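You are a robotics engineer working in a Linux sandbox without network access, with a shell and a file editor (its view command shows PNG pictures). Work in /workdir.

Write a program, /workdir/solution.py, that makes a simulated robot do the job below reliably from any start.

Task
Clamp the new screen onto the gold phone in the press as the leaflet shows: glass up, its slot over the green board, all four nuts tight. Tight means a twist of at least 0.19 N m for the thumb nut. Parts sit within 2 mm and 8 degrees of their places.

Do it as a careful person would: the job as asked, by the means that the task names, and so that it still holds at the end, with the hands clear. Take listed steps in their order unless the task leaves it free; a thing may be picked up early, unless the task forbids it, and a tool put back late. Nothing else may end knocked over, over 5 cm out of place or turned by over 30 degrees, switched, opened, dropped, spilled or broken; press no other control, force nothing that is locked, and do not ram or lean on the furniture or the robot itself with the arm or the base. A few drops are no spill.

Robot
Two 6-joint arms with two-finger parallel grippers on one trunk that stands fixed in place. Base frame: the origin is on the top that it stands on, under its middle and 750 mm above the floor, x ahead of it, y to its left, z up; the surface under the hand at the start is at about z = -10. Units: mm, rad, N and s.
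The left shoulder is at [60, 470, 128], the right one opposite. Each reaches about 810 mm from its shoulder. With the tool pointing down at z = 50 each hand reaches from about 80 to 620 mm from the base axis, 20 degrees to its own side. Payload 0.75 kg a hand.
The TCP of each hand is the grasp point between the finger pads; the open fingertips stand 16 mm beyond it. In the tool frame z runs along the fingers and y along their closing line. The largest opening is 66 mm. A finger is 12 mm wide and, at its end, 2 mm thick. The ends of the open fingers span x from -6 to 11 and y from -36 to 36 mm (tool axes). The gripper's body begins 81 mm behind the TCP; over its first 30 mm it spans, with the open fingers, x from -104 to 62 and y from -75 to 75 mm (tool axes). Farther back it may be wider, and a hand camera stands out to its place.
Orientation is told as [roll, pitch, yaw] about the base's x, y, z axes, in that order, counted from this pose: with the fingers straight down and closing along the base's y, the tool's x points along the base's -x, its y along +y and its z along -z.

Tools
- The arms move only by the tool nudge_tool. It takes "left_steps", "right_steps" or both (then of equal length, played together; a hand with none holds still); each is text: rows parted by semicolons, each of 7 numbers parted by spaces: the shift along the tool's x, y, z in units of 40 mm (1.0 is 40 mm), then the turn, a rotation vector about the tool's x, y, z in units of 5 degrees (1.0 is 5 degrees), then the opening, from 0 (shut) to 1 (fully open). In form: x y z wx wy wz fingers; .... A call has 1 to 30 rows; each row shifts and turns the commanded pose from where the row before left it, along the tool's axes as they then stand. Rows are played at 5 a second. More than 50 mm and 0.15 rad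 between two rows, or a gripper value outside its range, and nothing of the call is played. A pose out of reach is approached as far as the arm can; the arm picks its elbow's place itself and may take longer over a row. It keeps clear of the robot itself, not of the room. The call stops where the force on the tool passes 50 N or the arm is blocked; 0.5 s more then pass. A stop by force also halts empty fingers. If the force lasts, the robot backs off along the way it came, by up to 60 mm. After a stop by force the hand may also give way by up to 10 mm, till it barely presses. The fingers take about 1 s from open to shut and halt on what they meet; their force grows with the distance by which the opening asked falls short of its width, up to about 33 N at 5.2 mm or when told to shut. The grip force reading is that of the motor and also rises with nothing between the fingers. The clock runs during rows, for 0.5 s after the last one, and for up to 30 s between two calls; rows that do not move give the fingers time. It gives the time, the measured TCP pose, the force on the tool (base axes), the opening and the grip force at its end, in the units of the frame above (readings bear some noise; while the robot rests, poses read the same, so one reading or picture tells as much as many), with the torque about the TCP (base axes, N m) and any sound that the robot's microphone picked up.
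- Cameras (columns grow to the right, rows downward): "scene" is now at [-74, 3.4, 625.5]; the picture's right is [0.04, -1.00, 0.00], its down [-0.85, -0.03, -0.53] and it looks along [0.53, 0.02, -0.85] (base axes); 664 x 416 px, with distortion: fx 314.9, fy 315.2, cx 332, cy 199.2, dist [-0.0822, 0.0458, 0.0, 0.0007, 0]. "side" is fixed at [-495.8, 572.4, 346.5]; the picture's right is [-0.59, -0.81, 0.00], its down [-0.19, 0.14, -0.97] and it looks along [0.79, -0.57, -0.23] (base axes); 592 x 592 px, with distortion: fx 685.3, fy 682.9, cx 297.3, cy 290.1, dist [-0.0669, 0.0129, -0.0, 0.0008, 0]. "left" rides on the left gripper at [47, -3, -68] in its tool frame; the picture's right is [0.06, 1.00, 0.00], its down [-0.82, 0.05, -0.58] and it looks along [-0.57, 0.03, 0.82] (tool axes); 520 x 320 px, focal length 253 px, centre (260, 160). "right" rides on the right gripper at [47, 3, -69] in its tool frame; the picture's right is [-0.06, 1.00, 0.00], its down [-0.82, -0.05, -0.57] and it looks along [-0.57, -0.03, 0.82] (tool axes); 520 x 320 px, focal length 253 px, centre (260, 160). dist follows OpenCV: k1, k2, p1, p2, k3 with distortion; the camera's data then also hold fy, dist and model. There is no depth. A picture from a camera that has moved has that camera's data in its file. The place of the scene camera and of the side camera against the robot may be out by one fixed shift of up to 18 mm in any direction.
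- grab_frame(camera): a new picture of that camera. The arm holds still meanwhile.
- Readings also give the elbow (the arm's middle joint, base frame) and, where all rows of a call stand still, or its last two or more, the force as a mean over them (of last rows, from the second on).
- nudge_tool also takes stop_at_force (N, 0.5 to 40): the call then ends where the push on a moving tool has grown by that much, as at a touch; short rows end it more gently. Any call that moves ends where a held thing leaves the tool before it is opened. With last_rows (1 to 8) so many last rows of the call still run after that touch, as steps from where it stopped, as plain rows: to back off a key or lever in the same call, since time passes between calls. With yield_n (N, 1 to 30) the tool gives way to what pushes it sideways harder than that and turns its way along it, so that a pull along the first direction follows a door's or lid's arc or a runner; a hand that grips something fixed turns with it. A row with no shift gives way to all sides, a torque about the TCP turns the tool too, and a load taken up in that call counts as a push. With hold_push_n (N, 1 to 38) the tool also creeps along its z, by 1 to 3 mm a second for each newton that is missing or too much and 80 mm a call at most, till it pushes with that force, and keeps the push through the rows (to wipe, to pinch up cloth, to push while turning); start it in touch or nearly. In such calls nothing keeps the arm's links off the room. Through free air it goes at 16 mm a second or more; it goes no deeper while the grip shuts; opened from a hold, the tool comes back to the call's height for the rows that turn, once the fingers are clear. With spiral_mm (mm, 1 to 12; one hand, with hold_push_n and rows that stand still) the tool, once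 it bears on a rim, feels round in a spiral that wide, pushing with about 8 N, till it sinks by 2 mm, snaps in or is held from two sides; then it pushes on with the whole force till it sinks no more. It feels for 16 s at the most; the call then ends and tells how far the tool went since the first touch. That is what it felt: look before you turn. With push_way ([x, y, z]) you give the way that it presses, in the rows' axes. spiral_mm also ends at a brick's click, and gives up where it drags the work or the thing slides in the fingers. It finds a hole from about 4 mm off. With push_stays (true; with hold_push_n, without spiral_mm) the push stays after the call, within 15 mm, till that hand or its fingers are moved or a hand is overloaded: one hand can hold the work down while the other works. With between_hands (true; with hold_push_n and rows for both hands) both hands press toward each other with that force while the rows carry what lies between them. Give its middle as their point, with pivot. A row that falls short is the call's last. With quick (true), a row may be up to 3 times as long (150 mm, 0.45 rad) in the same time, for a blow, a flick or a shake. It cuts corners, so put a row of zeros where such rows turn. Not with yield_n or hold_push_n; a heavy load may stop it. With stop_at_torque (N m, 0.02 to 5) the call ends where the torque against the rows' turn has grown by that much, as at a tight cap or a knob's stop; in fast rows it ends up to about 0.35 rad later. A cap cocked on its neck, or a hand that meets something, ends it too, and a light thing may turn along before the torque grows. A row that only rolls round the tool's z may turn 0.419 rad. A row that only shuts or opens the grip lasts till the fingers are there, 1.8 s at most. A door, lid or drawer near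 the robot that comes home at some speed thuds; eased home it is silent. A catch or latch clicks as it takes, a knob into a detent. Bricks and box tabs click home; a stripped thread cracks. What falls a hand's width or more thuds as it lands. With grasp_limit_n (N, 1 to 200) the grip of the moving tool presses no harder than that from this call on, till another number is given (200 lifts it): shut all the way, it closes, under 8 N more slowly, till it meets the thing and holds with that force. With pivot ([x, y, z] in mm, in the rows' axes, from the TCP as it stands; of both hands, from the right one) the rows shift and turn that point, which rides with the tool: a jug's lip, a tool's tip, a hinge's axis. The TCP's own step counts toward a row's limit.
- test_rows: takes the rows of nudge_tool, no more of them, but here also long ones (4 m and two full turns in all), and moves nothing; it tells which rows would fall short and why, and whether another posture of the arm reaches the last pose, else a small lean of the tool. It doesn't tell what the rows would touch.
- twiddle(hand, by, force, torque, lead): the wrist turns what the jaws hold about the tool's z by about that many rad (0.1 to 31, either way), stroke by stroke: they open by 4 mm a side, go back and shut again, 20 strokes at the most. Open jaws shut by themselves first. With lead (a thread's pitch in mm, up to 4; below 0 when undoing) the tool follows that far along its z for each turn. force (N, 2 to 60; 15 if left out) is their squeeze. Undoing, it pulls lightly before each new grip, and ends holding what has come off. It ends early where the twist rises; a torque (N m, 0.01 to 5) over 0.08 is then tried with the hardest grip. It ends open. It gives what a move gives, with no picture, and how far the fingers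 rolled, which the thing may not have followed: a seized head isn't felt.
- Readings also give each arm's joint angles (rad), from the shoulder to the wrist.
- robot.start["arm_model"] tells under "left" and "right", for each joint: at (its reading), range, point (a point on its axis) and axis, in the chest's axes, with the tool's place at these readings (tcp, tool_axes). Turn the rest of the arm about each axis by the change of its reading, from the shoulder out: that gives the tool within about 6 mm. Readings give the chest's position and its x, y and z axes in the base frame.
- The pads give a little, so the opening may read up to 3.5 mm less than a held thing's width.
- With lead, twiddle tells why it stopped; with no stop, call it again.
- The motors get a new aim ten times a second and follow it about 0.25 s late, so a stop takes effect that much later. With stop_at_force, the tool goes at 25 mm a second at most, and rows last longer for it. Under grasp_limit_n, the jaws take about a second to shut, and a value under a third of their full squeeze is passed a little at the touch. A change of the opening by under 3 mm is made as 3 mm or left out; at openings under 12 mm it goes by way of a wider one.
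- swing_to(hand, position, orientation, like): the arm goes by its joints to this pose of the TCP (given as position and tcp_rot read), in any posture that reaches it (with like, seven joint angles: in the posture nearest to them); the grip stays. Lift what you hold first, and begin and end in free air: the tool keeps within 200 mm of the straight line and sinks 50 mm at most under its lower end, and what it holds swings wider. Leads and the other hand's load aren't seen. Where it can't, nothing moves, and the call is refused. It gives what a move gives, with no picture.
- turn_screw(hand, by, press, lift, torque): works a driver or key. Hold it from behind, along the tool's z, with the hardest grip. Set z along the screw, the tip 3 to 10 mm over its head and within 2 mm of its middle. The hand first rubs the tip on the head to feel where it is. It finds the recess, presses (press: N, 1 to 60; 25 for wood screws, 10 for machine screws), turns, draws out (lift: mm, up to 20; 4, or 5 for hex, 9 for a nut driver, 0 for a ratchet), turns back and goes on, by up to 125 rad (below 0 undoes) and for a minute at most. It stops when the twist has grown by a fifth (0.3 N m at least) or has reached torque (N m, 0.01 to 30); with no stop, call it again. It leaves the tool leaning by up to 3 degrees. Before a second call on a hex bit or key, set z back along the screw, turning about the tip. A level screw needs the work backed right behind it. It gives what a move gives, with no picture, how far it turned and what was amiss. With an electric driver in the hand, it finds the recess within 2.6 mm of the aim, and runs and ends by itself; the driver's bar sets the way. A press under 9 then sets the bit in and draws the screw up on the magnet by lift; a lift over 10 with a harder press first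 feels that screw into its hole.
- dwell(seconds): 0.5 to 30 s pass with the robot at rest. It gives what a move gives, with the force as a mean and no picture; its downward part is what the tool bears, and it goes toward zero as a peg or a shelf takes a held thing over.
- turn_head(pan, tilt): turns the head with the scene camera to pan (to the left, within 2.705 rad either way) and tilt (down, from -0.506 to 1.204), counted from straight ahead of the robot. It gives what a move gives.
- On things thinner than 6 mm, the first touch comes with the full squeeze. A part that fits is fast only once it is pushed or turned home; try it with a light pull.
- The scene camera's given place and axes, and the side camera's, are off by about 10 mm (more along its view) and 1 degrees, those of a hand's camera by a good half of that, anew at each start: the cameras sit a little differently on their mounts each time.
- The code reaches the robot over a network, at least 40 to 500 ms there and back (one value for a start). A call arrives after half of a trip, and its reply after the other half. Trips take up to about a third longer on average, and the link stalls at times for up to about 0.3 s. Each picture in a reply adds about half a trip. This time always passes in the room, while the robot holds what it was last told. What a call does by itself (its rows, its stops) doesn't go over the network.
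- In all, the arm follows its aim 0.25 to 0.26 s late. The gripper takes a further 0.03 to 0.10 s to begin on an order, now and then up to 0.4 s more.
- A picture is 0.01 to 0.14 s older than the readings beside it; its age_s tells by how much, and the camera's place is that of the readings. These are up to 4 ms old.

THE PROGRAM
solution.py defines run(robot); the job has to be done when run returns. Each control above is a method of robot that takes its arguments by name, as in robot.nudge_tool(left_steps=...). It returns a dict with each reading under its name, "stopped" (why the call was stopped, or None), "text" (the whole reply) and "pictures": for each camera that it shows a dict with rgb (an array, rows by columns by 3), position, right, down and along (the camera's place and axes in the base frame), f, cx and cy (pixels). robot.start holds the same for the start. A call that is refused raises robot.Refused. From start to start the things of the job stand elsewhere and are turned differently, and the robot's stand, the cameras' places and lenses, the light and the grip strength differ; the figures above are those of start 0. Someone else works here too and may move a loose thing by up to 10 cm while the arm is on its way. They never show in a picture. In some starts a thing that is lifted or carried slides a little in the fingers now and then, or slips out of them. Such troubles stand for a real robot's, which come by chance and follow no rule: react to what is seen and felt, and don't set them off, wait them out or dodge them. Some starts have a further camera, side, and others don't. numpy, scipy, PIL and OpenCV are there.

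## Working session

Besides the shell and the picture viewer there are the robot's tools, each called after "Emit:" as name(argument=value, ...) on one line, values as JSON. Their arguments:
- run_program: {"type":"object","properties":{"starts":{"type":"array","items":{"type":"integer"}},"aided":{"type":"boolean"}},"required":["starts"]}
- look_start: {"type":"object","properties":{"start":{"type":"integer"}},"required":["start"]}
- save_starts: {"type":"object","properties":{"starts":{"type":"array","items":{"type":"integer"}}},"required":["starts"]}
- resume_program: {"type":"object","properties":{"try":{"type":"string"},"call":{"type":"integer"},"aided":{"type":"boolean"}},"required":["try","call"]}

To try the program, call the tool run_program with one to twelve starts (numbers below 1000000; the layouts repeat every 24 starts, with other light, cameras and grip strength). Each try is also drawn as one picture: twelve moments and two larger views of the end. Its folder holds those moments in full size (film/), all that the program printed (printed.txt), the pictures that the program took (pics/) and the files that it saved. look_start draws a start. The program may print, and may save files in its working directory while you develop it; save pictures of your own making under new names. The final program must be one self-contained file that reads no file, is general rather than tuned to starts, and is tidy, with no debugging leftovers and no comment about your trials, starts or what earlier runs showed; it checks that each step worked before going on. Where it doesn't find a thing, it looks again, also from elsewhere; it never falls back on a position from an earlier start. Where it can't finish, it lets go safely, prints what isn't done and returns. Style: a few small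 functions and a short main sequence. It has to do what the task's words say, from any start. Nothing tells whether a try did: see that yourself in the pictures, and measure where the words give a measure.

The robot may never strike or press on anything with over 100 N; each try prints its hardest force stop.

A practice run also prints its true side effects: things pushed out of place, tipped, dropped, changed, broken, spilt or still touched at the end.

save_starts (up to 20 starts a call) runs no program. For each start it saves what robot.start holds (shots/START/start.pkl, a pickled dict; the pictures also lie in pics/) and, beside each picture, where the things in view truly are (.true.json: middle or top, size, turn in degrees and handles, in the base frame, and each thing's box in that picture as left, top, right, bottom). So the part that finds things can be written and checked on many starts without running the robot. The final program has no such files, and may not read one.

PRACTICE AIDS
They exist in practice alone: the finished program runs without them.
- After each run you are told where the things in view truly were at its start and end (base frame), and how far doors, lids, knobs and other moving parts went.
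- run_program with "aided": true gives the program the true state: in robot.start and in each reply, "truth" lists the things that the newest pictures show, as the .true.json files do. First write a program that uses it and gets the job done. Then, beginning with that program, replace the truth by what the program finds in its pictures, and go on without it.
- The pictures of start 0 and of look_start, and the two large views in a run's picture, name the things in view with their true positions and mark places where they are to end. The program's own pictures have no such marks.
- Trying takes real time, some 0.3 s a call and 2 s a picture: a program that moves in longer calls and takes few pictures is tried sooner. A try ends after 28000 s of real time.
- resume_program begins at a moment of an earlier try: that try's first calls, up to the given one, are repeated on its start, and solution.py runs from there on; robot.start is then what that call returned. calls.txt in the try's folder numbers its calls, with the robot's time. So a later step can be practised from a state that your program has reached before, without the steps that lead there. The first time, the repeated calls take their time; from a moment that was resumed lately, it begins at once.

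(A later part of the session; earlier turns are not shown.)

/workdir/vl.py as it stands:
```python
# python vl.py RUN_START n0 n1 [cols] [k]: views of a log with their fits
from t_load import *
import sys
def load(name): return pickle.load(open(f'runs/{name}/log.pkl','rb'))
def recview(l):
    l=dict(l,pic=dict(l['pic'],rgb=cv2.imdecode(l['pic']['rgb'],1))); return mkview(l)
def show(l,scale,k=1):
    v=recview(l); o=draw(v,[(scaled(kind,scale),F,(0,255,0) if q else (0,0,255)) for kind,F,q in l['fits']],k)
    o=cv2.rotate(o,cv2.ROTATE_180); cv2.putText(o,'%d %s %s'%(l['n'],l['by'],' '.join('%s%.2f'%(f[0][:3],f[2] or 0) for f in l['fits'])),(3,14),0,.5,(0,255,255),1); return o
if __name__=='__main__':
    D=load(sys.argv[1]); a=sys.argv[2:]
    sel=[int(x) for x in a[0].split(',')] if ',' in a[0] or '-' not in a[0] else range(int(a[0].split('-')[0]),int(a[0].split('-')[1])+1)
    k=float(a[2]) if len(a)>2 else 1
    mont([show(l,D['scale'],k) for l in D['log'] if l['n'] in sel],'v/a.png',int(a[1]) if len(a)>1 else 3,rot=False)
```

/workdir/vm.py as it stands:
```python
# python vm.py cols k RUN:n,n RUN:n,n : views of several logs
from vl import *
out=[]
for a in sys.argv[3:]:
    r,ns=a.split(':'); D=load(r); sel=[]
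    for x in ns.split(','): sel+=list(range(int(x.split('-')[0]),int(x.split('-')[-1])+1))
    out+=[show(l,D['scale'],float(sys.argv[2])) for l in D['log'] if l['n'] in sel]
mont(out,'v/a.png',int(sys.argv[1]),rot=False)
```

Emit:
run_program(starts=[1,25,110,51,96,55,63,50,8], aided=true)

```text
start 1: the program ran to its end; ended at 719 s after 401 calls; force stops 0; side effects: none; picture: runs/059_start1/film.png
truly, at the start (base frame, mm): press base middle [211.0, -217.0, 37.0], turned 5.0 degrees; brass peg middle [361.0, 48.0, 25.0], turned 147.0 degrees; brass peg middle [370.0, -60.0, 19.0], turned -156.0 degrees; brass peg middle [335.0, -33.0, 19.0], turned -43.0 degrees; brass peg middle [406.0, -243.0, 19.0], turned 1.0 degrees; brass peg middle [349.0, -206.0, 19.0], turned -97.0 degrees; brass peg middle [297.0, 102.0, 19.0], turned 158.0 degrees; gold phone middle [317.0, -345.0, 4.0], turned -14.0 degrees; new screen middle [339.0, -448.0, 12.0], turned 0.0 degrees; blue rubber pad middle [177.0, -592.0, 3.0], turned 63.0 degrees; pressure plate middle [518.0, -446.0, 5.0], turned 12.0 degrees; red clamp bar middle [462.0, -122.0, 5.0], turned -149.0 degrees; red clamp bar middle [468.0, -323.0, 5.0], turned 32.0 degrees; yellow washer middle [461.0, 6.0, 3.0], turned -158.0 degrees; yellow washer middle [144.0, 42.0, 3.0], turned -31.0 degrees; yellow washer middle [368.0, 46.0, 3.0], turned -106.0 degrees
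truly, at the end (base frame, mm): press base middle [207.0, -223.0, 37.0], turned 9.0 degrees; brass peg middle [361.0, 48.0, 25.0], turned 147.0 degrees; brass peg middle [370.0, -60.0, 19.0], turned -156.0 degrees; brass peg middle [336.0, -58.0, 6.0], turned 2.0 degrees; brass peg middle [406.0, -243.0, 19.0], turned 1.0 degrees; brass peg middle [349.0, -206.0, 19.0], turned -97.0 degrees; brass peg middle [297.0, 102.0, 19.0], turned 158.0 degrees; gold phone middle [317.0, -345.0, 4.0], turned -14.0 degrees; new screen middle [339.0, -448.0, 12.0], turned 0.0 degrees; blue rubber pad middle [177.0, -592.0, 3.0], turned 63.0 degrees; pressure plate middle [518.0, -446.0, 5.0], turned 12.0 degrees; red clamp bar middle [462.0, -122.0, 5.0], turned -149.0 degrees; red clamp bar middle [468.0, -323.0, 5.0], turned 32.0 degrees; yellow washer middle [461.0, 6.0, 3.0], turned -158.0 degrees; yellow washer middle [144.0, 42.0, 3.0], turned -31.0 degrees; yellow washer middle [368.0, 46.0, 3.0], turned -106.0 degrees
end: fitted 2 call 401 t 760 cpu 51 T6:56 T6:55

start 25: the program ran to its end; ended at 585 s after 362 calls; force stops 0; side effects: none; picture: runs/059_start25/film.png
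truly, at the start (base frame, mm): press base middle [211.0, -217.0, 37.0], turned 5.0 degrees; brass peg middle [361.0, 48.0, 25.0], turned 147.0 degrees; brass peg middle [370.0, -60.0, 19.0], turned -156.0 degrees; brass peg middle [335.0, -34.0, 19.0], turned -43.0 degrees; brass peg middle [406.0, -243.0, 19.0], turned 1.0 degrees; brass peg middle [349.0, -206.0, 19.0], turned -97.0 degrees; brass peg middle [297.0, 102.0, 19.0], turned 158.0 degrees; gold phone middle [317.0, -346.0, 4.0], turned -14.0 degrees; new screen middle [339.0, -448.0, 12.0], turned 0.0 degrees; blue rubber pad middle [177.0, -592.0, 3.0], turned 63.0 degrees; pressure plate middle [518.0, -446.0, 5.0], turned 12.0 degrees; red clamp bar middle [462.0, -123.0, 5.0], turned -149.0 degrees; red clamp bar middle [468.0, -323.0, 5.0], turned 32.0 degrees; yellow washer middle [461.0, 6.0, 3.0], turned -158.0 degrees; yellow washer middle [144.0, 42.0, 3.0], turned -31.0 degrees; yellow washer middle [368.0, 46.0, 3.0], turned -106.0 degrees
truly, at the end (base frame, mm): press base middle [208.0, -222.0, 37.0], turned 4.0 degrees; brass peg middle [361.0, 48.0, 25.0], turned 147.0 degrees; brass peg middle [370.0, -60.0, 19.0], turned -156.0 degrees; brass peg middle [335.0, -34.0, 19.0], turned -43.0 degrees; brass peg middle [406.0, -243.0, 19.0], turned 1.0 degrees; brass peg middle [349.0, -206.0, 19.0], turned -97.0 degrees; brass peg middle [297.0, 102.0, 19.0], turned 158.0 degrees; gold phone middle [317.0, -346.0, 4.0], turned -14.0 degrees; new screen middle [339.0, -448.0, 12.0], turned 0.0 degrees; blue rubber pad middle [177.0, -592.0, 3.0], turned 63.0 degrees; pressure plate middle [518.0, -446.0, 5.0], turned 12.0 degrees; red clamp bar middle [462.0, -123.0, 5.0], turned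 -149.0 degrees; red clamp bar middle [468.0, -323.0, 5.0], turned 32.0 degrees; yellow washer middle [461.0, 6.0, 3.0], turned -158.0 degrees; yellow washer middle [144.0, 42.0, 3.0], turned -31.0 degrees; yellow washer middle [368.0, 46.0, 3.0], turned -106.0 degrees
x 119 a pose is out of the left arm's reach
x 129 a pose is out of the left arm's reach
x 139 a pose is out of the left arm's reach
x 236 a pose is out of the left arm's reach
x 326 a pose is out of the left arm's reach
               ~~~~~~~~~~~~~^^^
  File "solution.py", line 1827, in new
    o=old(*a,**k)
  File "solution.py", line 1683, in turn_next_nut
    *_, second, top = sorted([seat[2, 3] / bench.scale for seat in seats] * (1 + (len(seats) == 1)))
    ^^^^^^^^^^^^^^^
ValueError: not enough values to unpack (expected at least 2, got 0)

end: fitted 1 call 362 t 516 cpu 58 T6:49

start 110: the program ran to its end; ended at 3188 s after 1401 calls; force stops 0; side effects: press peg5 is still touched; picture: runs/059_start110/film.png
truly, at the start (base frame, mm): press base middle [280.0, -117.0, 33.0], turned -79.0 degrees; brass peg middle [365.0, 169.0, 16.0], turned -159.0 degrees; brass peg middle [203.0, 231.0, 16.0], turned 48.0 degrees; brass peg middle [271.0, 27.0, 4.0], turned 134.0 degrees; brass peg middle [270.0, 242.0, 16.0], turned 108.0 degrees; brass peg middle [430.0, 171.0, 16.0], turned -155.0 degrees; brass peg middle [408.0, -69.0, 16.0], turned -165.0 degrees; gold phone middle [290.0, -273.0, 3.0], turned 17.0 degrees; new screen middle [298.0, -374.0, 12.0], turned 7.0 degrees; blue rubber pad middle [238.0, -487.0, 2.0], turned 100.0 degrees; pressure plate middle [449.0, -396.0, 4.0], turned 80.0 degrees; red clamp bar middle [392.0, -251.0, 4.0], turned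 -178.0 degrees; red clamp bar middle [434.0, -181.0, 4.0], turned 9.0 degrees; yellow washer middle [247.0, 10.0, 2.0], turned 72.0 degrees; yellow washer middle [162.0, -104.0, 2.0], turned 69.0 degrees; yellow washer middle [155.0, -44.0, 2.0], turned 143.0 degrees
truly, at the end (base frame, mm): press base middle [280.0, -117.0, 33.0], turned -79.0 degrees; brass peg middle [389.0, 151.0, 5.0], turned -59.0 degrees; brass peg middle [293.0, -182.0, 20.0], turned -154.0 degrees; brass peg middle [271.0, 27.0, 4.0], turned 134.0 degrees; brass peg middle [367.0, -260.0, 5.0], turned -72.0 degrees; brass peg middle [268.0, -53.0, 20.0], turned 141.0 degrees; brass peg middle [304.0, -64.0, 34.0], turned 99.0 degrees; gold phone middle [267.0, -119.0, 19.0], turned 101.0 degrees; new screen middle [291.0, -115.0, 26.0], turned 101.0 degrees; blue rubber pad middle [238.0, -487.0, 2.0], turned 100.0 degrees; pressure plate middle [449.0, -396.0, 4.0], turned 80.0 degrees; red clamp bar middle [393.0, -251.0, 4.0], turned -178.0 degrees; red clamp bar middle [434.0, -181.0, 4.0], turned 9.0 degrees; yellow washer middle [247.0, 10.0, 2.0], turned 72.0 degrees; yellow washer middle [162.0, -104.0, 2.0], turned 69.0 degrees; yellow washer middle [155.0, -44.0, 2.0], turned 143.0 degrees
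ready 238 t 474 8
   275 toppled peg [390. 151.] q0.78 left 0.6 [4. 0. 0.] cost 6.6 RELAY [ 375. -105.]
283 the fingers do not get round the peg.
   292 toppled peg [343.  89.] q0.72 right 0.72 [4. 0. 0.] cost 6.6 RELAY [ 375. -105.]
303 the peg is not under the hand.
   314 toppled peg [341.  90.] q0.75 right 0.6 [4. 0. 0.] cost 7.4 RELAY [ 375. -105.]
   417 toppled peg [328. 219.] q0.65 left 0.6 [4. 0. 0.] cost 7.1 RELAY [ 375. -105.]
428 the fingers do not get round the peg.
   436 toppled peg [329. 219.] q0.85 left 0.6 [4. 0. 0.] cost 6.3 RELAY [ 375. -105.]
444 the fingers do not get round the peg.
   451 toppled peg [329. 219.] q0.76 left 0.6 [4. 0. 0.] cost 7.3 RELAY [ 375. -105.]
   572 toppled peg [259. 218.] q0.72 left 0.6 [4. 0. 0.] cost 6.9 RELAY [ 375. -105.]
649 the peg lies too far off in the hand.
688 the peg has turned in the fingers.
   747 toppled peg [386. 147.] q0.60 left 0.72 [4. 0. 0.] cost 6.9 RELAY [ 375. -105.]
   751 toppled peg [388. 152.] q0.71 left 0.6 [4. 0. 0.] cost 7.3 RELAY [ 375. -105.]
759 the fingers do not get round the peg.
   764 toppled peg [390. 152.] q0.83 left 0.6 [4. 0. 0.] cost 9.4 RELAY [ 375. -105.]
773 the fingers do not get round the peg.
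   779 toppled peg [390. 152.] q0.83 left 0.6 [4. 0. 0.] cost 9.3 RELAY [ 375. -105.]
789 the fingers do not get round the peg.
   794 toppled peg [390. 152.] q0.80 left 0.6 [4. 0. 0.] cost 7.3 RELAY [ 375. -105.]
805 the fingers do not get round the peg.
   811 toppled peg [390. 152.] q0.81 left 0.6 [4. 0. 0.] cost 10.9 RELAY [ 375. -105.]
820 the fingers do not get round the peg.
   826 toppled peg [ 428. -260.] q0.69 right 0 [-2.  0. -2.] cost 5.3 RELAY [ 375.  -124.1]
897 the peg is not under the hand.
   939 toppled peg [ 375. -106.] q0.79 left 0.72 [4. 0. 0.] cost 7.6 RELAY [ 200. -210.]
1072 the peg does not go in.
   1218 toppled peg [361. -91.] q0.73 right -0.15 [4. 0. 0.] cost 4.6 RELAY [ 165.  -194.1]
   1315 toppled peg [ 174. -175.] q0.71 right 0.6 [4. 0. 0.] cost 8.0 RELAY [ 375. -105.]
EJECT 1397 3 -> 2  push<new<move<approach [(-242, 158, 6, 90), (-143, 18, 5, 90), (116, 52, 6, 90)]
TIME LIMIT
end: fitted 5 call 1401 t 3001 cpu 520 sc3.5

start 51: the program ran to its end; ended at 1620 s after 1438 calls; force stops 0; side effects: none; picture: runs/059_start51/film.png
truly, at the start (base frame, mm): press base middle [229.0, 64.0, 30.0], turned 1.0 degrees; brass peg middle [393.0, 203.0, 12.0], turned 178.0 degrees; brass peg middle [238.0, 329.0, 12.0], turned 163.0 degrees; brass peg middle [342.0, 203.0, 12.0], turned -86.0 degrees; brass peg middle [408.0, 243.0, 12.0], turned 33.0 degrees; brass peg middle [449.0, 234.0, 12.0], turned 170.0 degrees; brass peg middle [396.0, -215.0, 12.0], turned -163.0 degrees; gold phone middle [128.0, -81.0, -1.0], turned 50.0 degrees; new screen middle [268.0, -210.0, 7.0], turned 25.0 degrees; blue rubber pad middle [161.0, -328.0, -2.0], turned -170.0 degrees; pressure plate middle [448.0, -315.0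, 0.0], turned 41.0 degrees; red clamp bar middle [304.0, -66.0, 0.0], turned -92.0 degrees; red clamp bar middle [452.0, -101.0, 0.0], turned -3.0 degrees; yellow washer middle [408.0, 342.0, -2.0], turned 131.0 degrees; yellow washer middle [229.0, 373.0, -2.0], turned -78.0 degrees; yellow washer middle [306.0, 290.0, -2.0], turned 50.0 degrees
truly, at the end (base frame, mm): press base middle [229.0, 64.0, 30.0], turned 1.0 degrees; brass peg middle [428.0, 157.0, 1.0], turned -129.0 degrees; brass peg middle [386.0, 121.0, 1.0], turned -149.0 degrees; brass peg middle [461.0, 266.0, 1.0], turned 149.0 degrees; brass peg middle [151.0, 185.0, 1.0], turned -125.0 degrees; brass peg middle [470.0, 196.0, 1.0], turned 30.0 degrees; brass peg middle [419.0, -238.0, 1.0], turned -168.0 degrees; gold phone middle [230.0, 64.0, 15.0], turned -179.0 degrees; new screen middle [229.0, 64.0, 20.0], turned -179.0 degrees; blue rubber pad middle [161.0, -328.0, -2.0], turned -170.0 degrees; pressure plate middle [448.0, -315.0, 0.0], turned 41.0 degrees; red clamp bar middle [304.0, -66.0, 0.0], turned -92.0 degrees; red clamp bar middle [452.0, -101.0, 0.0], turned -3.0 degrees; yellow washer middle [408.0, 342.0, -2.0], turned 131.0 degrees; yellow washer middle [229.0, 373.0, -2.0], turned -78.0 degrees; yellow washer middle [306.0, 290.0, -2.0], turned 50.0 degrees
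ready 427 t 498 8
   468 toppled peg [386. 232.] q0.59 left 0.72 [4. 0. 0.] cost 6.7 RELAY [200. -35.]
   608 toppled peg [144. 188.] q0.74 left 0.72 [4. 0. 0.] cost 6.2 RELAY [200. -35.]
618 the fingers do not get round the peg.
   678 toppled peg [144. 188.] q0.81 left 0.72 [4. 0. 0.] cost 6.2 RELAY [200. -35.]
688 the fingers do not get round the peg.
   761 toppled peg [143. 188.] q0.81 left 0.72 [4. 0. 0.] cost 6.1 RELAY [200. -35.]
771 the fingers do not get round the peg.
   831 toppled peg [144. 188.] q0.80 left 0.72 [4. 0. 0.] cost 7.6 RELAY [200. -35.]
841 the fingers do not get round the peg.
   901 toppled peg [144. 188.] q0.80 left 0.6 [4. 0. 0.] cost 7.2 RELAY [200. -35.]
911 the fingers do not get round the peg.
   972 toppled peg [144. 188.] q0.82 left 0.72 [4. 0. 0.] cost 6.7 RELAY [200. -35.]
982 the fingers do not get round the peg.
   1054 toppled peg [144. 188.] q0.79 left 0.72 [4. 0. 0.] cost 7.1 RELAY [200. -35.]
1064 the fingers do not get round the peg.
   1133 toppled peg [144. 188.] q0.86 left 0.72 [4. 0. 0.] cost 7.6 RELAY [200. -35.]
1143 the fingers do not get round the peg.
   1208 toppled peg [144. 188.] q0.82 left 0.72 [4. 0. 0.] cost 7.6 RELAY [200. -35.]
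1218 the fingers do not get round the peg.
   1276 toppled peg [144. 188.] q0.85 left 0.72 [4. 0. 0.] cost 7.7 RELAY [200. -35.]
1284 the fingers do not get round the peg.
   1352 toppled peg [144. 188.] q0.84 left 0.6 [4. 0. 0.] cost 6.4 RELAY [200. -35.]
1360 the fingers do not get round the peg.
   1426 toppled peg [143. 188.] q0.87 left 0.72 [4. 0. 0.] cost 7.0 RELAY [200. -35.]
1434 the fingers do not get round the peg.
Stopping, since a step failed again and again.
Not done: a peg is not in its place; a pad is not in its place; a plate is not in its place; a bar is not in its place; a washer is not in its place; a nut is not in its place; the nuts are not all tight.
end: fitted 2 call 1438 t 1762 cpu 395

start 96: the program ran to its end; ended at 2916 s after 1616 calls; force stops 0; side effects: none; picture: runs/059_start96/film.png
truly, at the start (base frame, mm): press base middle [305.0, 21.0, 25.0], turned -90.0 degrees; brass peg middle [257.0, 131.0, 8.0], turned 27.0 degrees; brass peg middle [337.0, 261.0, -4.0], turned -63.0 degrees; brass peg middle [314.0, 326.0, 8.0], turned 31.0 degrees; brass peg middle [50.0, 199.0, 8.0], turned -168.0 degrees; brass peg middle [516.0, 330.0, 8.0], turned -102.0 degrees; brass peg middle [292.0, -109.0, 8.0], turned 102.0 degrees; gold phone middle [178.0, -165.0, -6.0], turned 21.0 degrees; new screen middle [290.0, -234.0, 3.0], turned 5.0 degrees; blue rubber pad middle [241.0, -406.0, -7.0], turned -68.0 degrees; pressure plate middle [370.0, -291.0, -5.0], turned 6.0 degrees; red clamp bar middle [511.0, -216.0, -5.0], turned 19.0 degrees; red clamp bar middle [392.0, -159.0, -5.0], turned 0.0 degrees; yellow washer middle [308.0, 241.0, -7.0], turned -84.0 degrees; yellow washer middle [412.0,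 119.0, -7.0], turned -171.0 degrees; yellow washer middle [161.0, 73.0, -7.0], turned -8.0 degrees
truly, at the end (base frame, mm): press base middle [306.0, 21.0, 25.0], turned -90.0 degrees; brass peg middle [272.0, 69.0, 11.0], turned 153.0 degrees; brass peg middle [307.0, 87.0, 11.0], turned -122.0 degrees; brass peg middle [341.0, 68.0, 11.0], turned 135.0 degrees; brass peg middle [370.0, -104.0, -4.0], turned 131.0 degrees; brass peg middle [306.0, -45.0, 11.0], turned 75.0 degrees; brass peg middle [255.0, -154.0, -4.0], turned 61.0 degrees; gold phone middle [301.0, 21.0, 10.0], turned 84.0 degrees; new screen middle [290.0, -234.0, 3.0], turned 5.0 degrees; blue rubber pad middle [241.0, -406.0, -7.0], turned -68.0 degrees; pressure plate middle [370.0, -291.0, -5.0], turned 6.0 degrees; red clamp bar middle [511.0, -216.0, -5.0], turned 19.0 degrees; red clamp bar middle [392.0, -159.0, -5.0], turned 0.0 degrees; yellow washer middle [308.0, 241.0, -7.0], turned -84.0 degrees; yellow washer middle [412.0, 119.0, -7.0], turned -171.0 degrees; yellow washer middle [161.0, 73.0, -7.0], turned -8.0 degrees
ready 242 t 443 7
   305 toppled peg [402. 224.] q0.81 left 0.6 [4. 0. 0.] cost 5.9 RELAY [410.  35.]
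   460 toppled peg [341. 263.] q0.77 left 0.6 [4. 0. 0.] cost 7.0 RELAY [410.  35.]
   591 toppled peg [330. 209.] q0.72 left 0.72 [4. 0. 0.] cost 7.5 RELAY [410.  35.]
   620 toppled peg [330. 209.] q0.76 left 0.72 [4. 0. 0.] cost 6.7 RELAY [410.  35.]
   741 toppled peg [360. 171.] q0.80 left -0.72 [4. 0. 0.] cost 11.4 RELAY [410.  35.]
783 the peg lies too far off in the hand.
   928 toppled peg [385. 123.] q0.73 left 0 [-2.  0. -2.] cost 4.3 RELAY [410.   15.7]
   973 toppled peg [411.  33.] q0.73 left 0.6 [4. 0. 0.] cost 7.1 RELAY [200.  35.]
EJECT 1107 5 -> 3  grip<new<release<release [(-50, -101, 6, 90), (110, 57, 6, 90), (88, -79, 6, 90)]
1116 the peg does not lie on its seat.
  STOCK 1120 5 -> 4
   1199 toppled peg [204.  73.] q0.74 left 0.6 [4. 0. 0.] cost 7.0 RELAY [410.  35.]
1272 the peg lies too far off in the hand.
1369 the peg does not go in.
   1499 toppled peg [232. -66.] q0.80 right -0.45 [4. 0. 0.] cost 5.5 RELAY [410.   15.7]
   1565 toppled peg [410.  41.] q0.83 left 0.72 [4. 0. 0.] cost 6.1 RELAY [200.  35.]
TIME LIMIT
end: fitted 5 call 1616 t 3000 cpu 625 ph1.2

start 55: the program ran to its end; ended at 2965 s after 2240 calls; force stops 0; side effects: press peg0 is still touched; picture: runs/059_start55/film.png
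truly, at the start (base frame, mm): press base middle [275.0, -86.0, 37.0], turned -98.0 degrees; brass peg middle [132.0, -196.0, 18.0], turned 50.0 degrees; brass peg middle [169.0, 45.0, 18.0], turned 120.0 degrees; brass peg middle [357.0, 94.0, 18.0], turned -45.0 degrees; brass peg middle [400.0, 111.0, 18.0], turned 163.0 degrees; brass peg middle [142.0, 114.0, 18.0], turned 112.0 degrees; brass peg middle [354.0, -223.0, 18.0], turned 138.0 degrees; gold phone middle [40.0, -139.0, 4.0], turned -83.0 degrees; new screen middle [206.0, -330.0, 12.0], turned 6.0 degrees; blue rubber pad middle [248.0, -496.0, 3.0], turned 109.0 degrees; pressure plate middle [516.0, -495.0, 5.0], turned -145.0 degrees; red clamp bar middle [381.0, -95.0, 5.0], turned -6.0 degrees; red clamp bar middle [408.0, -281.0, 5.0], turned -1.0 degrees; yellow washer middle [219.0, -232.0, 3.0], turned 89.0 degrees; yellow washer middle [92.0, 190.0, 3.0], turned 60.0 degrees; yellow washer middle [289.0, 221.0, 3.0], turned -103.0 degrees
truly, at the end (base frame, mm): press base middle [275.0, -86.0, 37.0], turned -98.0 degrees; brass peg middle [319.0, -38.0, 39.0], turned 43.0 degrees; brass peg middle [265.0, -157.0, 22.0], turned 67.0 degrees; brass peg middle [244.0, -29.0, 23.0], turned -178.0 degrees; brass peg middle [306.0, -143.0, 22.0], turned -120.0 degrees; brass peg middle [285.0, -15.0, 22.0], turned -84.0 degrees; brass peg middle [168.0, -82.0, 6.0], turned -18.0 degrees; gold phone middle [271.0, -86.0, 21.0], turned -101.0 degrees; new screen middle [294.0, -96.0, 42.0], turned -101.0 degrees; blue rubber pad middle [248.0, -496.0, 3.0], turned 109.0 degrees; pressure plate middle [516.0, -495.0, 5.0], turned -145.0 degrees; red clamp bar middle [381.0, -95.0, 5.0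], turned -6.0 degrees; red clamp bar middle [408.0, -281.0, 5.0], turned -1.0 degrees; yellow washer middle [219.0, -232.0, 3.0], turned 89.0 degrees; yellow washer middle [92.0, 190.0, 3.0], turned 60.0 degrees; yellow washer middle [289.0, 221.0, 3.0], turned -103.0 degrees
ready 297 t 457 8
   339 toppled peg [ 293. -260.] q0.78 right 0.6 [4. 0. 0.] cost 6.8 RELAY [165. -70.]
EJECT 451 1 -> 0  push<new<move<fit_in [(229, 97, 6, 90), (68, 0, 41, 10), (-338, -60, 6, 90)]
484 the fingers do not get round the peg.
496 the peg is not under the hand.
   537 toppled peg [302. 189.] q0.69 left 0.6 [4. 0. 0.] cost 8.7 RELAY [165. -70.]
   628 toppled peg [263. 259.] q0.55 left 0.6 [4. 0. 0.] cost 7.6 RELAY [165. -70.]
   954 toppled peg [214. 209.] q0.81 left 0 [4. 0. 0.] cost 3.3 RELAY [165.  -90.7]
   1029 toppled peg [165. -72.] q0.73 right 0.6 [4. 0. 0.] cost 8.7 RELAY [ 165. -140.]
1167 the peg does not go in.
1236 the peg lies too far off in the hand.
  STOCK 1251 5 -> 6
   1519 toppled peg [ 332. -304.] q0.65 right 0 [4. 0. 0.] cost 2.3 RELAY [165.  -90.7]
   1523 toppled peg [ 345. -326.] q0.74 right 0.45 [4. 0. 0.] cost 10.4 RELAY [165. -70.]
   1766 toppled peg [ 333. -304.] q0.60 right 0 [4. 0. 0.] cost 2.6 RELAY [165.  -90.7]
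1827 no grasp takes a peg to its place.
   1936 toppled peg [166. -75.] q0.51 right 0.6 [4. 0. 0.] cost 7.5 RELAY [ 165. -140.]
1944 the fingers do not get round the peg.
  STOCK 1948 7 -> 6
   2094 toppled peg [153. -66.] q0.47 right 0.6 [4. 0. 0.] cost 10.0 RELAY [ 165. -140.]
2171 the peg lies too far off in the hand.
TIME LIMIT
end: fitted 6 call 2240 t 3004 cpu 517 ph2.5 pe1.9

start 63: the program ran to its end; ended at 2680 s after 2630 calls; force stops 0; side effects: none; picture: runs/059_start63/film.png
truly, at the start (base frame, mm): press base middle [191.0, -33.0, 38.0], turned 171.0 degrees; brass peg middle [412.0, -32.0, 19.0], turned 143.0 degrees; brass peg middle [394.0, 26.0, 19.0], turned 124.0 degrees; brass peg middle [70.0, 134.0, 19.0], turned 118.0 degrees; brass peg middle [424.0, 174.0, 19.0], turned -14.0 degrees; brass peg middle [321.0, -140.0, 19.0], turned 93.0 degrees; brass peg middle [361.0, 371.0, 19.0], turned 68.0 degrees; gold phone middle [540.0, -408.0, 4.0], turned 51.0 degrees; new screen middle [218.0, -295.0, 12.0], turned -26.0 degrees; blue rubber pad middle [415.0, -408.0, 3.0], turned 85.0 degrees; pressure plate middle [65.0, -267.0, 5.0], turned -73.0 degrees; red clamp bar middle [411.0, -137.0, 5.0], turned 6.0 degrees; red clamp bar middle [541.0, -241.0, 5.0], turned -88.0 degrees; yellow washer middle [154.0, 261.0, 3.0], turned -40.0 degrees; yellow washer middle [294.0, 260.0, 3.0], turned -97.0 degrees; yellow washer middle [428.0, 111.0, 3.0], turned 100.0 degrees
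truly, at the end (base frame, mm): press base middle [188.0, -40.0, 38.0], turned 170.0 degrees; brass peg middle [116.0, -27.0, 23.0], turned -25.0 degrees; brass peg middle [259.0, 94.0, 6.0], turned 71.0 degrees; brass peg middle [315.0, 175.0, 6.0], turned -52.0 degrees; brass peg middle [261.0, -53.0, 23.0], turned -86.0 degrees; brass peg middle [248.0, -11.0, 23.0], turned 55.0 degrees; brass peg middle [160.0, 99.0, 6.0], turned -93.0 degrees; gold phone middle [186.0, -52.0, 22.0], turned -15.0 degrees; new screen middle [172.0, -19.0, 31.0], turned -18.0 degrees; blue rubber pad middle [415.0, -408.0, 3.0], turned 85.0 degrees; pressure plate middle [65.0, -267.0, 5.0], turned -73.0 degrees; red clamp bar middle [411.0, -137.0, 5.0], turned 6.0 degrees; red clamp bar middle [541.0, -241.0, 5.0], turned -88.0 degrees; yellow washer middle [154.0, 261.0, 3.0], turned -40.0 degrees; yellow washer middle [294.0, 260.0, 3.0], turned -97.0 degrees; yellow washer middle [428.0, 111.0, 3.0], turned 100.0 degrees
ready 295 t 470 8
   337 toppled peg [395. 168.] q0.75 left 0.45 [4. 0. 0.] cost 10.3 RELAY [ 200. -140.]
   472 toppled peg [133. 151.] q0.81 left 0.6 [4. 0. 0.] cost 6.5 RELAY [ 200. -140.]
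   575 toppled peg [ 358. -205.] q0.69 right 0.45 [4. 0. 0.] cost 9.4 RELAY [ 165. -140.]
   633 toppled peg [ 273. -246.] q0.67 right 0 [-2.  0. -2.] cost 3.3 RELAY [ 186.5 -140. ]
767 the peg does not go in.
879 the peg does not go in.
   964 toppled peg [ 166. -142.] q0.78 right 0.72 [4. 0. 0.] cost 6.5 RELAY [200.  70.]
EJECT 1057 3 -> 2  push<new<move<fit_in [(-46, -144, 7, 90), (-87, -233, 7, 90), (52, -39, 35, 1)]
EJECT 1067 3 -> 2  push<new<move<fit_in [(-46, -144, 7, 90), (-87, -233, 7, 90), (51, -39, 36, 5)]
EJECT 1079 3 -> 2  push<new<move<fit_in [(-46, -144, 7, 90), (-87, -233, 7, 90), (51, -39, 39, 4)]
EJECT 1089 3 -> 2  push<new<move<fit_in [(-46, -144, 7, 90), (-87, -233, 7, 90), (51, -39, 37, 6)]
EJECT 1106 3 -> 2  push<new<move<fit_in [(-46, -144, 7, 90), (-87, -233, 7, 90), (47, -44, 38, 4)]
EJECT 1116 3 -> 2  push<new<move<fit_in [(-46, -144, 7, 90), (-87, -233, 7, 90), (52, -37, 36, 5)]
1118 the peg does not go in.
EJECT 1119 3 -> 2  push<new<move<carry [(-46, -144, 7, 90), (-87, -233, 7, 90), (-44, -88, 7, 90)]
   1179 toppled peg [ 264. -203.] q0.76 right 0.6 [4. 0. 0.] cost 6.2 RELAY [ 165. -140.]
   1985 toppled peg [246.  44.] q0.77 left -0.3 [-2.  0. -2.] cost 4.1 RELAY [143.5 105. ]
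1994 the fingers do not get round the peg.
   2580 toppled peg [245.  44.] q0.77 left 0 [-2.  0. -2.] cost 3.9 RELAY [143.5 105. ]
TIME LIMIT
end: fitted 5 call 2630 t 3001 cpu 643 ph1.4

start 50: the program ran to its end; ended at 2777 s after 2656 calls; force stops 1, the hardest at 50 N; side effects: press peg1 is still touched; picture: runs/059_start50/film.png
truly, at the start (base frame, mm): press base middle [179.0, 31.0, 33.0], turned -174.0 degrees; brass peg middle [473.0, 37.0, 16.0], turned -177.0 degrees; brass peg middle [62.0, 61.0, 16.0], turned -87.0 degrees; brass peg middle [171.0, 261.0, 16.0], turned 62.0 degrees; brass peg middle [289.0, 133.0, 16.0], turned -94.0 degrees; brass peg middle [458.0, 306.0, 16.0], turned -29.0 degrees; brass peg middle [230.0, 308.0, 16.0], turned -116.0 degrees; gold phone middle [179.0, -127.0, 3.0], turned -179.0 degrees; new screen middle [236.0, -243.0, 11.0], turned 3.0 degrees; blue rubber pad middle [203.0, -380.0, 2.0], turned -55.0 degrees; pressure plate middle [497.0, -313.0, 4.0], turned -105.0 degrees; red clamp bar middle [349.0, -154.0, 4.0], turned -172.0 degrees; red clamp bar middle [468.0, -119.0, 4.0], turned -176.0 degrees; yellow washer middle [72.0, 326.0, 2.0], turned -62.0 degrees; yellow washer middle [317.0, 349.0, 2.0], turned 48.0 degrees; yellow washer middle [344.0, 164.0, 2.0], turned 92.0 degrees
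truly, at the end (base frame, mm): press base middle [179.0, 30.0, 33.0], turned -175.0 degrees; brass peg middle [136.0, -7.0, 20.0], turned -150.0 degrees; brass peg middle [129.0, 58.0, 31.0], turned -96.0 degrees; brass peg middle [115.0, 25.0, 20.0], turned 141.0 degrees; brass peg middle [243.0, 36.0, 20.0], turned 81.0 degrees; brass peg middle [303.0, 87.0, 5.0], turned 154.0 degrees; brass peg middle [171.0, 127.0, 5.0], turned -154.0 degrees; gold phone middle [177.0, 38.0, 19.0], turned -167.0 degrees; new screen middle [236.0, -243.0, 11.0], turned 3.0 degrees; blue rubber pad middle [203.0, -380.0, 2.0], turned -55.0 degrees; pressure plate middle [497.0, -313.0, 4.0], turned -105.0 degrees; red clamp bar middle [349.0, -154.0, 4.0], turned -172.0 degrees; red clamp bar middle [468.0, -119.0, 4.0], turned -176.0 degrees; yellow washer middle [72.0, 326.0, 2.0], turned -62.0 degrees; yellow washer middle [317.0, 349.0, 2.0], turned 48.0 degrees; yellow washer middle [344.0, 164.0, 2.0], turned 92.0 degrees
ready 303 t 387 7
   369 toppled peg [338. 192.] q0.70 left 0.6 [4. 0. 0.] cost 7.8 RELAY [165. -70.]
   403 toppled peg [339. 193.] q0.65 left 0.6 [4. 0. 0.] cost 7.7 RELAY [165. -70.]
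   661 toppled peg [419. 195.] q0.82 left 0 [4. 0. 0.] cost 3.2 RELAY [146.4 -70. ]
   835 toppled peg [166. -71.] q0.81 right 0.6 [4. 0. 0.] cost 6.5 RELAY [235. -70.]
   953 toppled peg [166. -70.] q0.74 right 0.6 [4. 0. 0.] cost 6.4 RELAY [235. -70.]
   1045 toppled peg [378.  12.] q0.74 right 0.6 [4. 0. 0.] cost 7.1 RELAY [165. -70.]
1127 the peg is not in the hand.
   !! stopped 1204  row 1 (right hand): the force on the tool passed its limit at 50 N (the reading
   1369 toppled peg [268. 123.] q0.83 left 0 [4. 0. 0.] cost 3.6 RELAY [146.4 -70. ]
   1528 toppled peg [163. -72.] q0.82 right 0.6 [4. 0. 0.] cost 6.5 RELAY [235. -70.]
   1621 toppled peg [389. -19.] q0.75 left -0.72 [4. 0. 0.] cost 10.3 RELAY [165. -70.]
1630 the fingers do not get round the peg.
   1665 toppled peg [389. -18.] q0.75 left -0.72 [4. 0. 0.] cost 10.3 RELAY [165. -70.]
1675 the fingers do not get round the peg.
   1705 toppled peg [389. -18.] q0.75 left -0.72 [4. 0. 0.] cost 10.9 RELAY [165. -70.]
1715 the fingers do not get round the peg.
   1750 toppled peg [295.  86.] q0.68 left 0.6 [4. 0. 0.] cost 7.5 RELAY [165. -70.]
   1942 toppled peg [389. -19.] q0.75 right 0 [4. 0. 0.] cost 4.1 RELAY [146.4 -70. ]
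   2072 toppled peg [167. -70.] q0.70 right 0.6 [4. 0. 0.] cost 7.7 RELAY [235. -70.]
   2348 toppled peg [223. 129.] q0.81 left 0 [4. 0. 0.] cost 3.6 RELAY [146.4 -70. ]
   2521 toppled peg [165. -70.] q0.81 right 0.6 [4. 0. 0.] cost 6.5 RELAY [235. -70.]
TIME LIMIT
end: fitted 4 call 2656 t 3000 cpu 706

start 8: the program ran to its end; ended at 1956 s after 709 calls; force stops 0; side effects: none; picture: runs/059_start8/film.png
truly, at the start (base frame, mm): press base middle [288.0, -22.0, 31.0], turned -91.0 degrees; brass peg middle [474.0, 194.0, 14.0], turned 121.0 degrees; brass peg middle [404.0, -67.0, 14.0], turned 38.0 degrees; brass peg middle [180.0, -59.0, 14.0], turned 40.0 degrees; brass peg middle [148.0, 68.0, 14.0], turned -78.0 degrees; brass peg middle [351.0, 161.0, 14.0], turned -115.0 degrees; brass peg middle [355.0, 103.0, 14.0], turned -170.0 degrees; gold phone middle [350.0, -178.0, 1.0], turned -13.0 degrees; new screen middle [224.0, -317.0, 9.0], turned 36.0 degrees; blue rubber pad middle [259.0, -457.0, 0.0], turned 161.0 degrees; pressure plate middle [485.0, -408.0, 1.0], turned -52.0 degrees; red clamp bar middle [417.0, 8.0, 1.0], turned -135.0 degrees; red clamp bar middle [84.0, -138.0, 1.0], turned 151.0 degrees; yellow washer middle [338.0, -253.0, 0.0], turned -33.0 degrees; yellow washer middle [359.0, 317.0, 0.0], turned -115.0 degrees; yellow washer middle [445.0, 153.0, 0.0], turned 160.0 degrees
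truly, at the end (base frame, mm): press base middle [288.0, -22.0, 31.0], turned -91.0 degrees; brass peg middle [463.0, 225.0, 2.0], turned 138.0 degrees; brass peg middle [434.0, -257.0, 2.0], turned -61.0 degrees; brass peg middle [287.0, -86.0, 17.0], turned -124.0 degrees; brass peg middle [395.0, 151.0, 2.0], turned 115.0 degrees; brass peg middle [349.0, 136.0, 2.0], turned -144.0 degrees; brass peg middle [350.0, 188.0, 2.0], turned -25.0 degrees; gold phone middle [286.0, -19.0, 17.0], turned 88.0 degrees; new screen middle [224.0, -317.0, 9.0], turned 36.0 degrees; blue rubber pad middle [259.0, -457.0, 0.0], turned 161.0 degrees; pressure plate middle [485.0, -408.0, 1.0], turned -52.0 degrees; red clamp bar middle [417.0, 8.0, 1.0], turned -135.0 degrees; red clamp bar middle [84.0, -138.0, 1.0], turned 151.0 degrees; yellow washer middle [338.0, -253.0, 0.0], turned -33.0 degrees; yellow washer middle [359.0, 317.0, 0.0], turned -115.0 degrees; yellow washer middle [445.0, 153.0, 0.0], turned 160.0 degrees
. 0.] cost 8.2 RELAY [375. -35.]
318 the fingers do not get round the peg.
   331 toppled peg [346. 187.] q0.78 left 0.72 [4. 0. 0.] cost 8.2 RELAY [375. -35.]
341 the fingers do not get round the peg.
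   352 toppled peg [460. 224.] q0.60 left 0.72 [4. 0. 0.] cost 7.8 RELAY [375. -35.]
361 the fingers do not get round the peg.
   373 toppled peg [346. 186.] q0.78 left 0.6 [4. 0. 0.] cost 7.1 RELAY [375. -35.]
381 the fingers do not get round the peg.
   392 toppled peg [459. 222.] q0.67 left 0.72 [4. 0. 0.] cost 7.3 RELAY [375. -35.]
403 the fingers do not get round the peg.
   414 toppled peg [ 224. -174.] q0.67 right 0.6 [4. 0. 0.] cost 8.2 RELAY [375. -35.]
   548 toppled peg [343. 186.] q0.71 left 0.6 [4. 0. 0.] cost 6.7 RELAY [375. -35.]
557 the fingers do not get round the peg.
   562 toppled peg [346. 186.] q0.77 left 0.72 [4. 0. 0.] cost 6.6 RELAY [375. -35.]
570 the fingers do not get round the peg.
   575 toppled peg [346. 186.] q0.72 left 0.6 [4. 0. 0.] cost 7.2 RELAY [375. -35.]
583 the fingers do not get round the peg.
   588 toppled peg [346. 186.] q0.78 left 0.72 [4. 0. 0.] cost 7.5 RELAY [375. -35.]
597 the peg is not under the hand.
   602 toppled peg [345. 186.] q0.71 left 0.6 [4. 0. 0.] cost 7.5 RELAY [375. -35.]
610 the fingers do not get round the peg.
   615 toppled peg [346. 187.] q0.74 left 0.6 [4. 0. 0.] cost 7.2 RELAY [375. -35.]
623 the fingers do not get round the peg.
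   628 toppled peg [345. 186.] q0.72 left 0.6 [4. 0. 0.] cost 7.8 RELAY [375. -35.]
636 the fingers do not get round the peg.
   641 toppled peg [346. 187.] q0.77 left 0.6 [4. 0. 0.] cost 7.4 RELAY [375. -35.]
649 the fingers do not get round the peg.
   654 toppled peg [346. 187.] q0.79 left 0.72 [4. 0. 0.] cost 8.5 RELAY [375. -35.]
664 the fingers do not get round the peg.
   669 toppled peg [346. 187.] q0.79 left 0.6 [4. 0. 0.] cost 7.5 RELAY [375. -35.]
677 the fingers do not get round the peg.
   683 toppled peg [346. 187.] q0.78 left 0.72 [4. 0. 0.] cost 6.8 RELAY [375. -35.]
693 the fingers do not get round the peg.
   698 toppled peg [346. 187.] q0.76 left 0.72 [4. 0. 0.] cost 7.2 RELAY [375. -35.]
706 the fingers do not get round the peg.
Stopping, since a step failed again and again.
Not done: a peg is not in its place; a screen is not in its place; a pad is not in its place; a plate is not in its place; a bar is not in its place; a washer is not in its place; a nut is not in its place; the nuts are not all tight.
end: fitted 2 call 709 t 2021 cpu 568
```

```bash
cd /workdir; ./tt 059_start25 95 121 | head -30; echo; ./tt 059_start51 608 619; ./tt 059_start8 612 623; rm -f v/a.png; python vm.py 4 0.9 059_start51:614,618 059_start8:621,623
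```

```text
 95 refit nut 0.83 [-0.1 0.2 0.8 0. 0. 1.3] z0.4
 96 grip 25.9 32.5
 97 move z25.5 [ 1.4 1.7 0.1 -0.2 0.3 0.1] F [ 0. 1.1 -5.3]
 98 load 0.84 0.84 0.86 [-2.7 0. 0.3] pitch 1.0
 99 move z110.0 [-2.9 -0.8 0.8 0.5 -0.8 -0.3] F [ 5.7 8. -0.3]
 100 load 0.92 [-2.8 0. 0.3] pitch 0.9
 100 refit press 0.96 [-0.3 -0.1 -0.1 0.1 0.1 0.1] z-0.1
 101 move z93.7 [-0.1 0.2 -0.3 -0. 0.2 0.5] F [-1.2 1.8 3.2]
 102 move z79.7 [ 1. -1.2 0.6 -0.4 -0.1 -0.1] F [0.6 0.7 3.2]
 103 load 0.92 [-2.7 0.1 0.2] pitch 0.6
 103 refit press 0.96 [-0.1 -0.1 -0.1 0. 0. 0. ] z-0.2
 105 trim [-1.1 0.7] moved [-0.4 0.2]
 106 lower z71.9 [ 0.1 0.3 0.9 0.1 0. -0.1] F [1. 1.7 3.4]
 107 lower z67.2 [-0.2 1.3 3. 0.5 0. 0.1] F [2. 1.1 9.8]
 108 load 0.89 [-2.6 0.1 0.2] pitch 0.7
 109 grip 27.0 3.9
 110 grip 40.0 0.1
 111 move z102.4 [-0.6 -0.7 0.4 0.1 0.1 0. ] F [ 1.6 -0.8 -4.6]
 112 grip 65.9 0.0
 113 refit press 0.97 [-0.1 -0.3 -0.1 0. -0. 0.1] z-0.3
 113 refit nut 0.97 [ 0.4 0.5 -0.4 -0. 0. -4.9] z70.0
 113 CONFIRM nut [ 0.4 0.5 -0.4]
x 119 a pose is out of the left arm's reach
 120 grip 65.9 0.1
 121 move z110.0 [ 0.4 0.2 -0.1 0. 0. -0.1] F [ 0. -0.7 -4.7]

 608 toppled peg [144. 188.] q0.74 left 0.72 [4. 0. 0.] cost 6.2 RELAY [200. -35.]
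 610 move z110.0 [ 3.1 2.4 3.6 -0.7 -1.2 0.1] F [-0.1 -6.7 0.9]
 612 grip 23.0 0.0
 613 move z45.0 [-0.8 0.3 -0.9 0.4 -0.1 -0.2] F [ 0.4 -0.6 4.2]
 614 move z16.9 [ 0. -1.1 0.8 -0. -0.1 -0.1] F [-1. -1.7 3.7]
 615 refit toppled peg 0.87 [ 0.4 0.5 -0.9 -0.4 -0.5 -0.2] z-1.8
 617 trim [0.5 1.6] moved [1.1 2. ]
 618 lower z-0.8 [-0.8 -0.1 4. -0.5 0.1 0.1] F [-7. 7.9 19.3]
 TROUBLE 618 pick
Setback: the fingers do not get round the peg.
 619 grip 34.0 0.1
 612 move z110.0 [-1.9 0.1 -1.4 0.3 0.1 -0.2] F [-0.7 0.8 -5.4]
 613 move z190.0 [-1. -1.5 1.9 -0.8 -0.6 0.4] F [ 6.8 -3.4 3.5]
 614 move z200.1 [ 0.4 0.2 -4.6 -1.4 -0. -0.3] F [ -5.5 -11.7 -5.1]
 615 refit press 0.93 [-0. -0. 0.1 0. -0. -0. ] z0.4
 615 refit peg 1.00 [ 0.1 -0.3 -0.1 0. -0. 0.3] z5.1
 615 refit peg 0.00 [0. 0. 0. 0. 0. 0.] z5.1
step 2 peg call 615 t 1681
 615 toppled peg [346. 187.] q0.74 left 0.6 [4. 0. 0.] cost 7.2 RELAY [375. -35.]
 616 move z190.0 [ 0.2 0.9 -1.2 1.4 0.2 0.4] F [4.3 2.6 2.6]
 617 move z110.0 [ 0.4 2.4 -4.7 0.9 0.6 -0.2] F [-8.5 5.2 -1. ]
 619 grip 22.6 0.2
 620 move z45.0 [ 0.6 -1.5 1. -0.2 0.1 0.1] F [ 1.2 -1. 3.4]
 621 move z16.0 [-0.1 0.4 0.5 0.2 -0.2 -0. ] F [ 1.9 -0.7 3.6]
 622 refit toppled peg 0.83 [ 0.4 -0.2 -0.7 1.1 -0.5 -0.2] z-2.1
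 623 lower z-0.7 [ 0.1 0.3 3.5 -0.6 0.2 -0.2] F [-1.4 2.1 11.2]
 TROUBLE 623 pick
Setback: the fingers do not get round the peg.Traceback (most recent call last):
  File "/workdir/vm.py", line 8, in <module>
    mont(out,'v/a.png',int(sys.argv[1]),rot=False)
    ~~~~^^^^^^^^^^^^^^^^^^^^^^^^^^^^^^^^^^^^^^^^^^
  File "/workdir/mont.py", line 12, in mont
    h=max(i.shape[0] for i in ims); w=max(i.shape[1] for i in ims)
ValueError: max() iterable argument is empty
```

View /workdir/v/a.png

```text
The path /workdir/v/a.png does not exist. Please provide a valid path.
```

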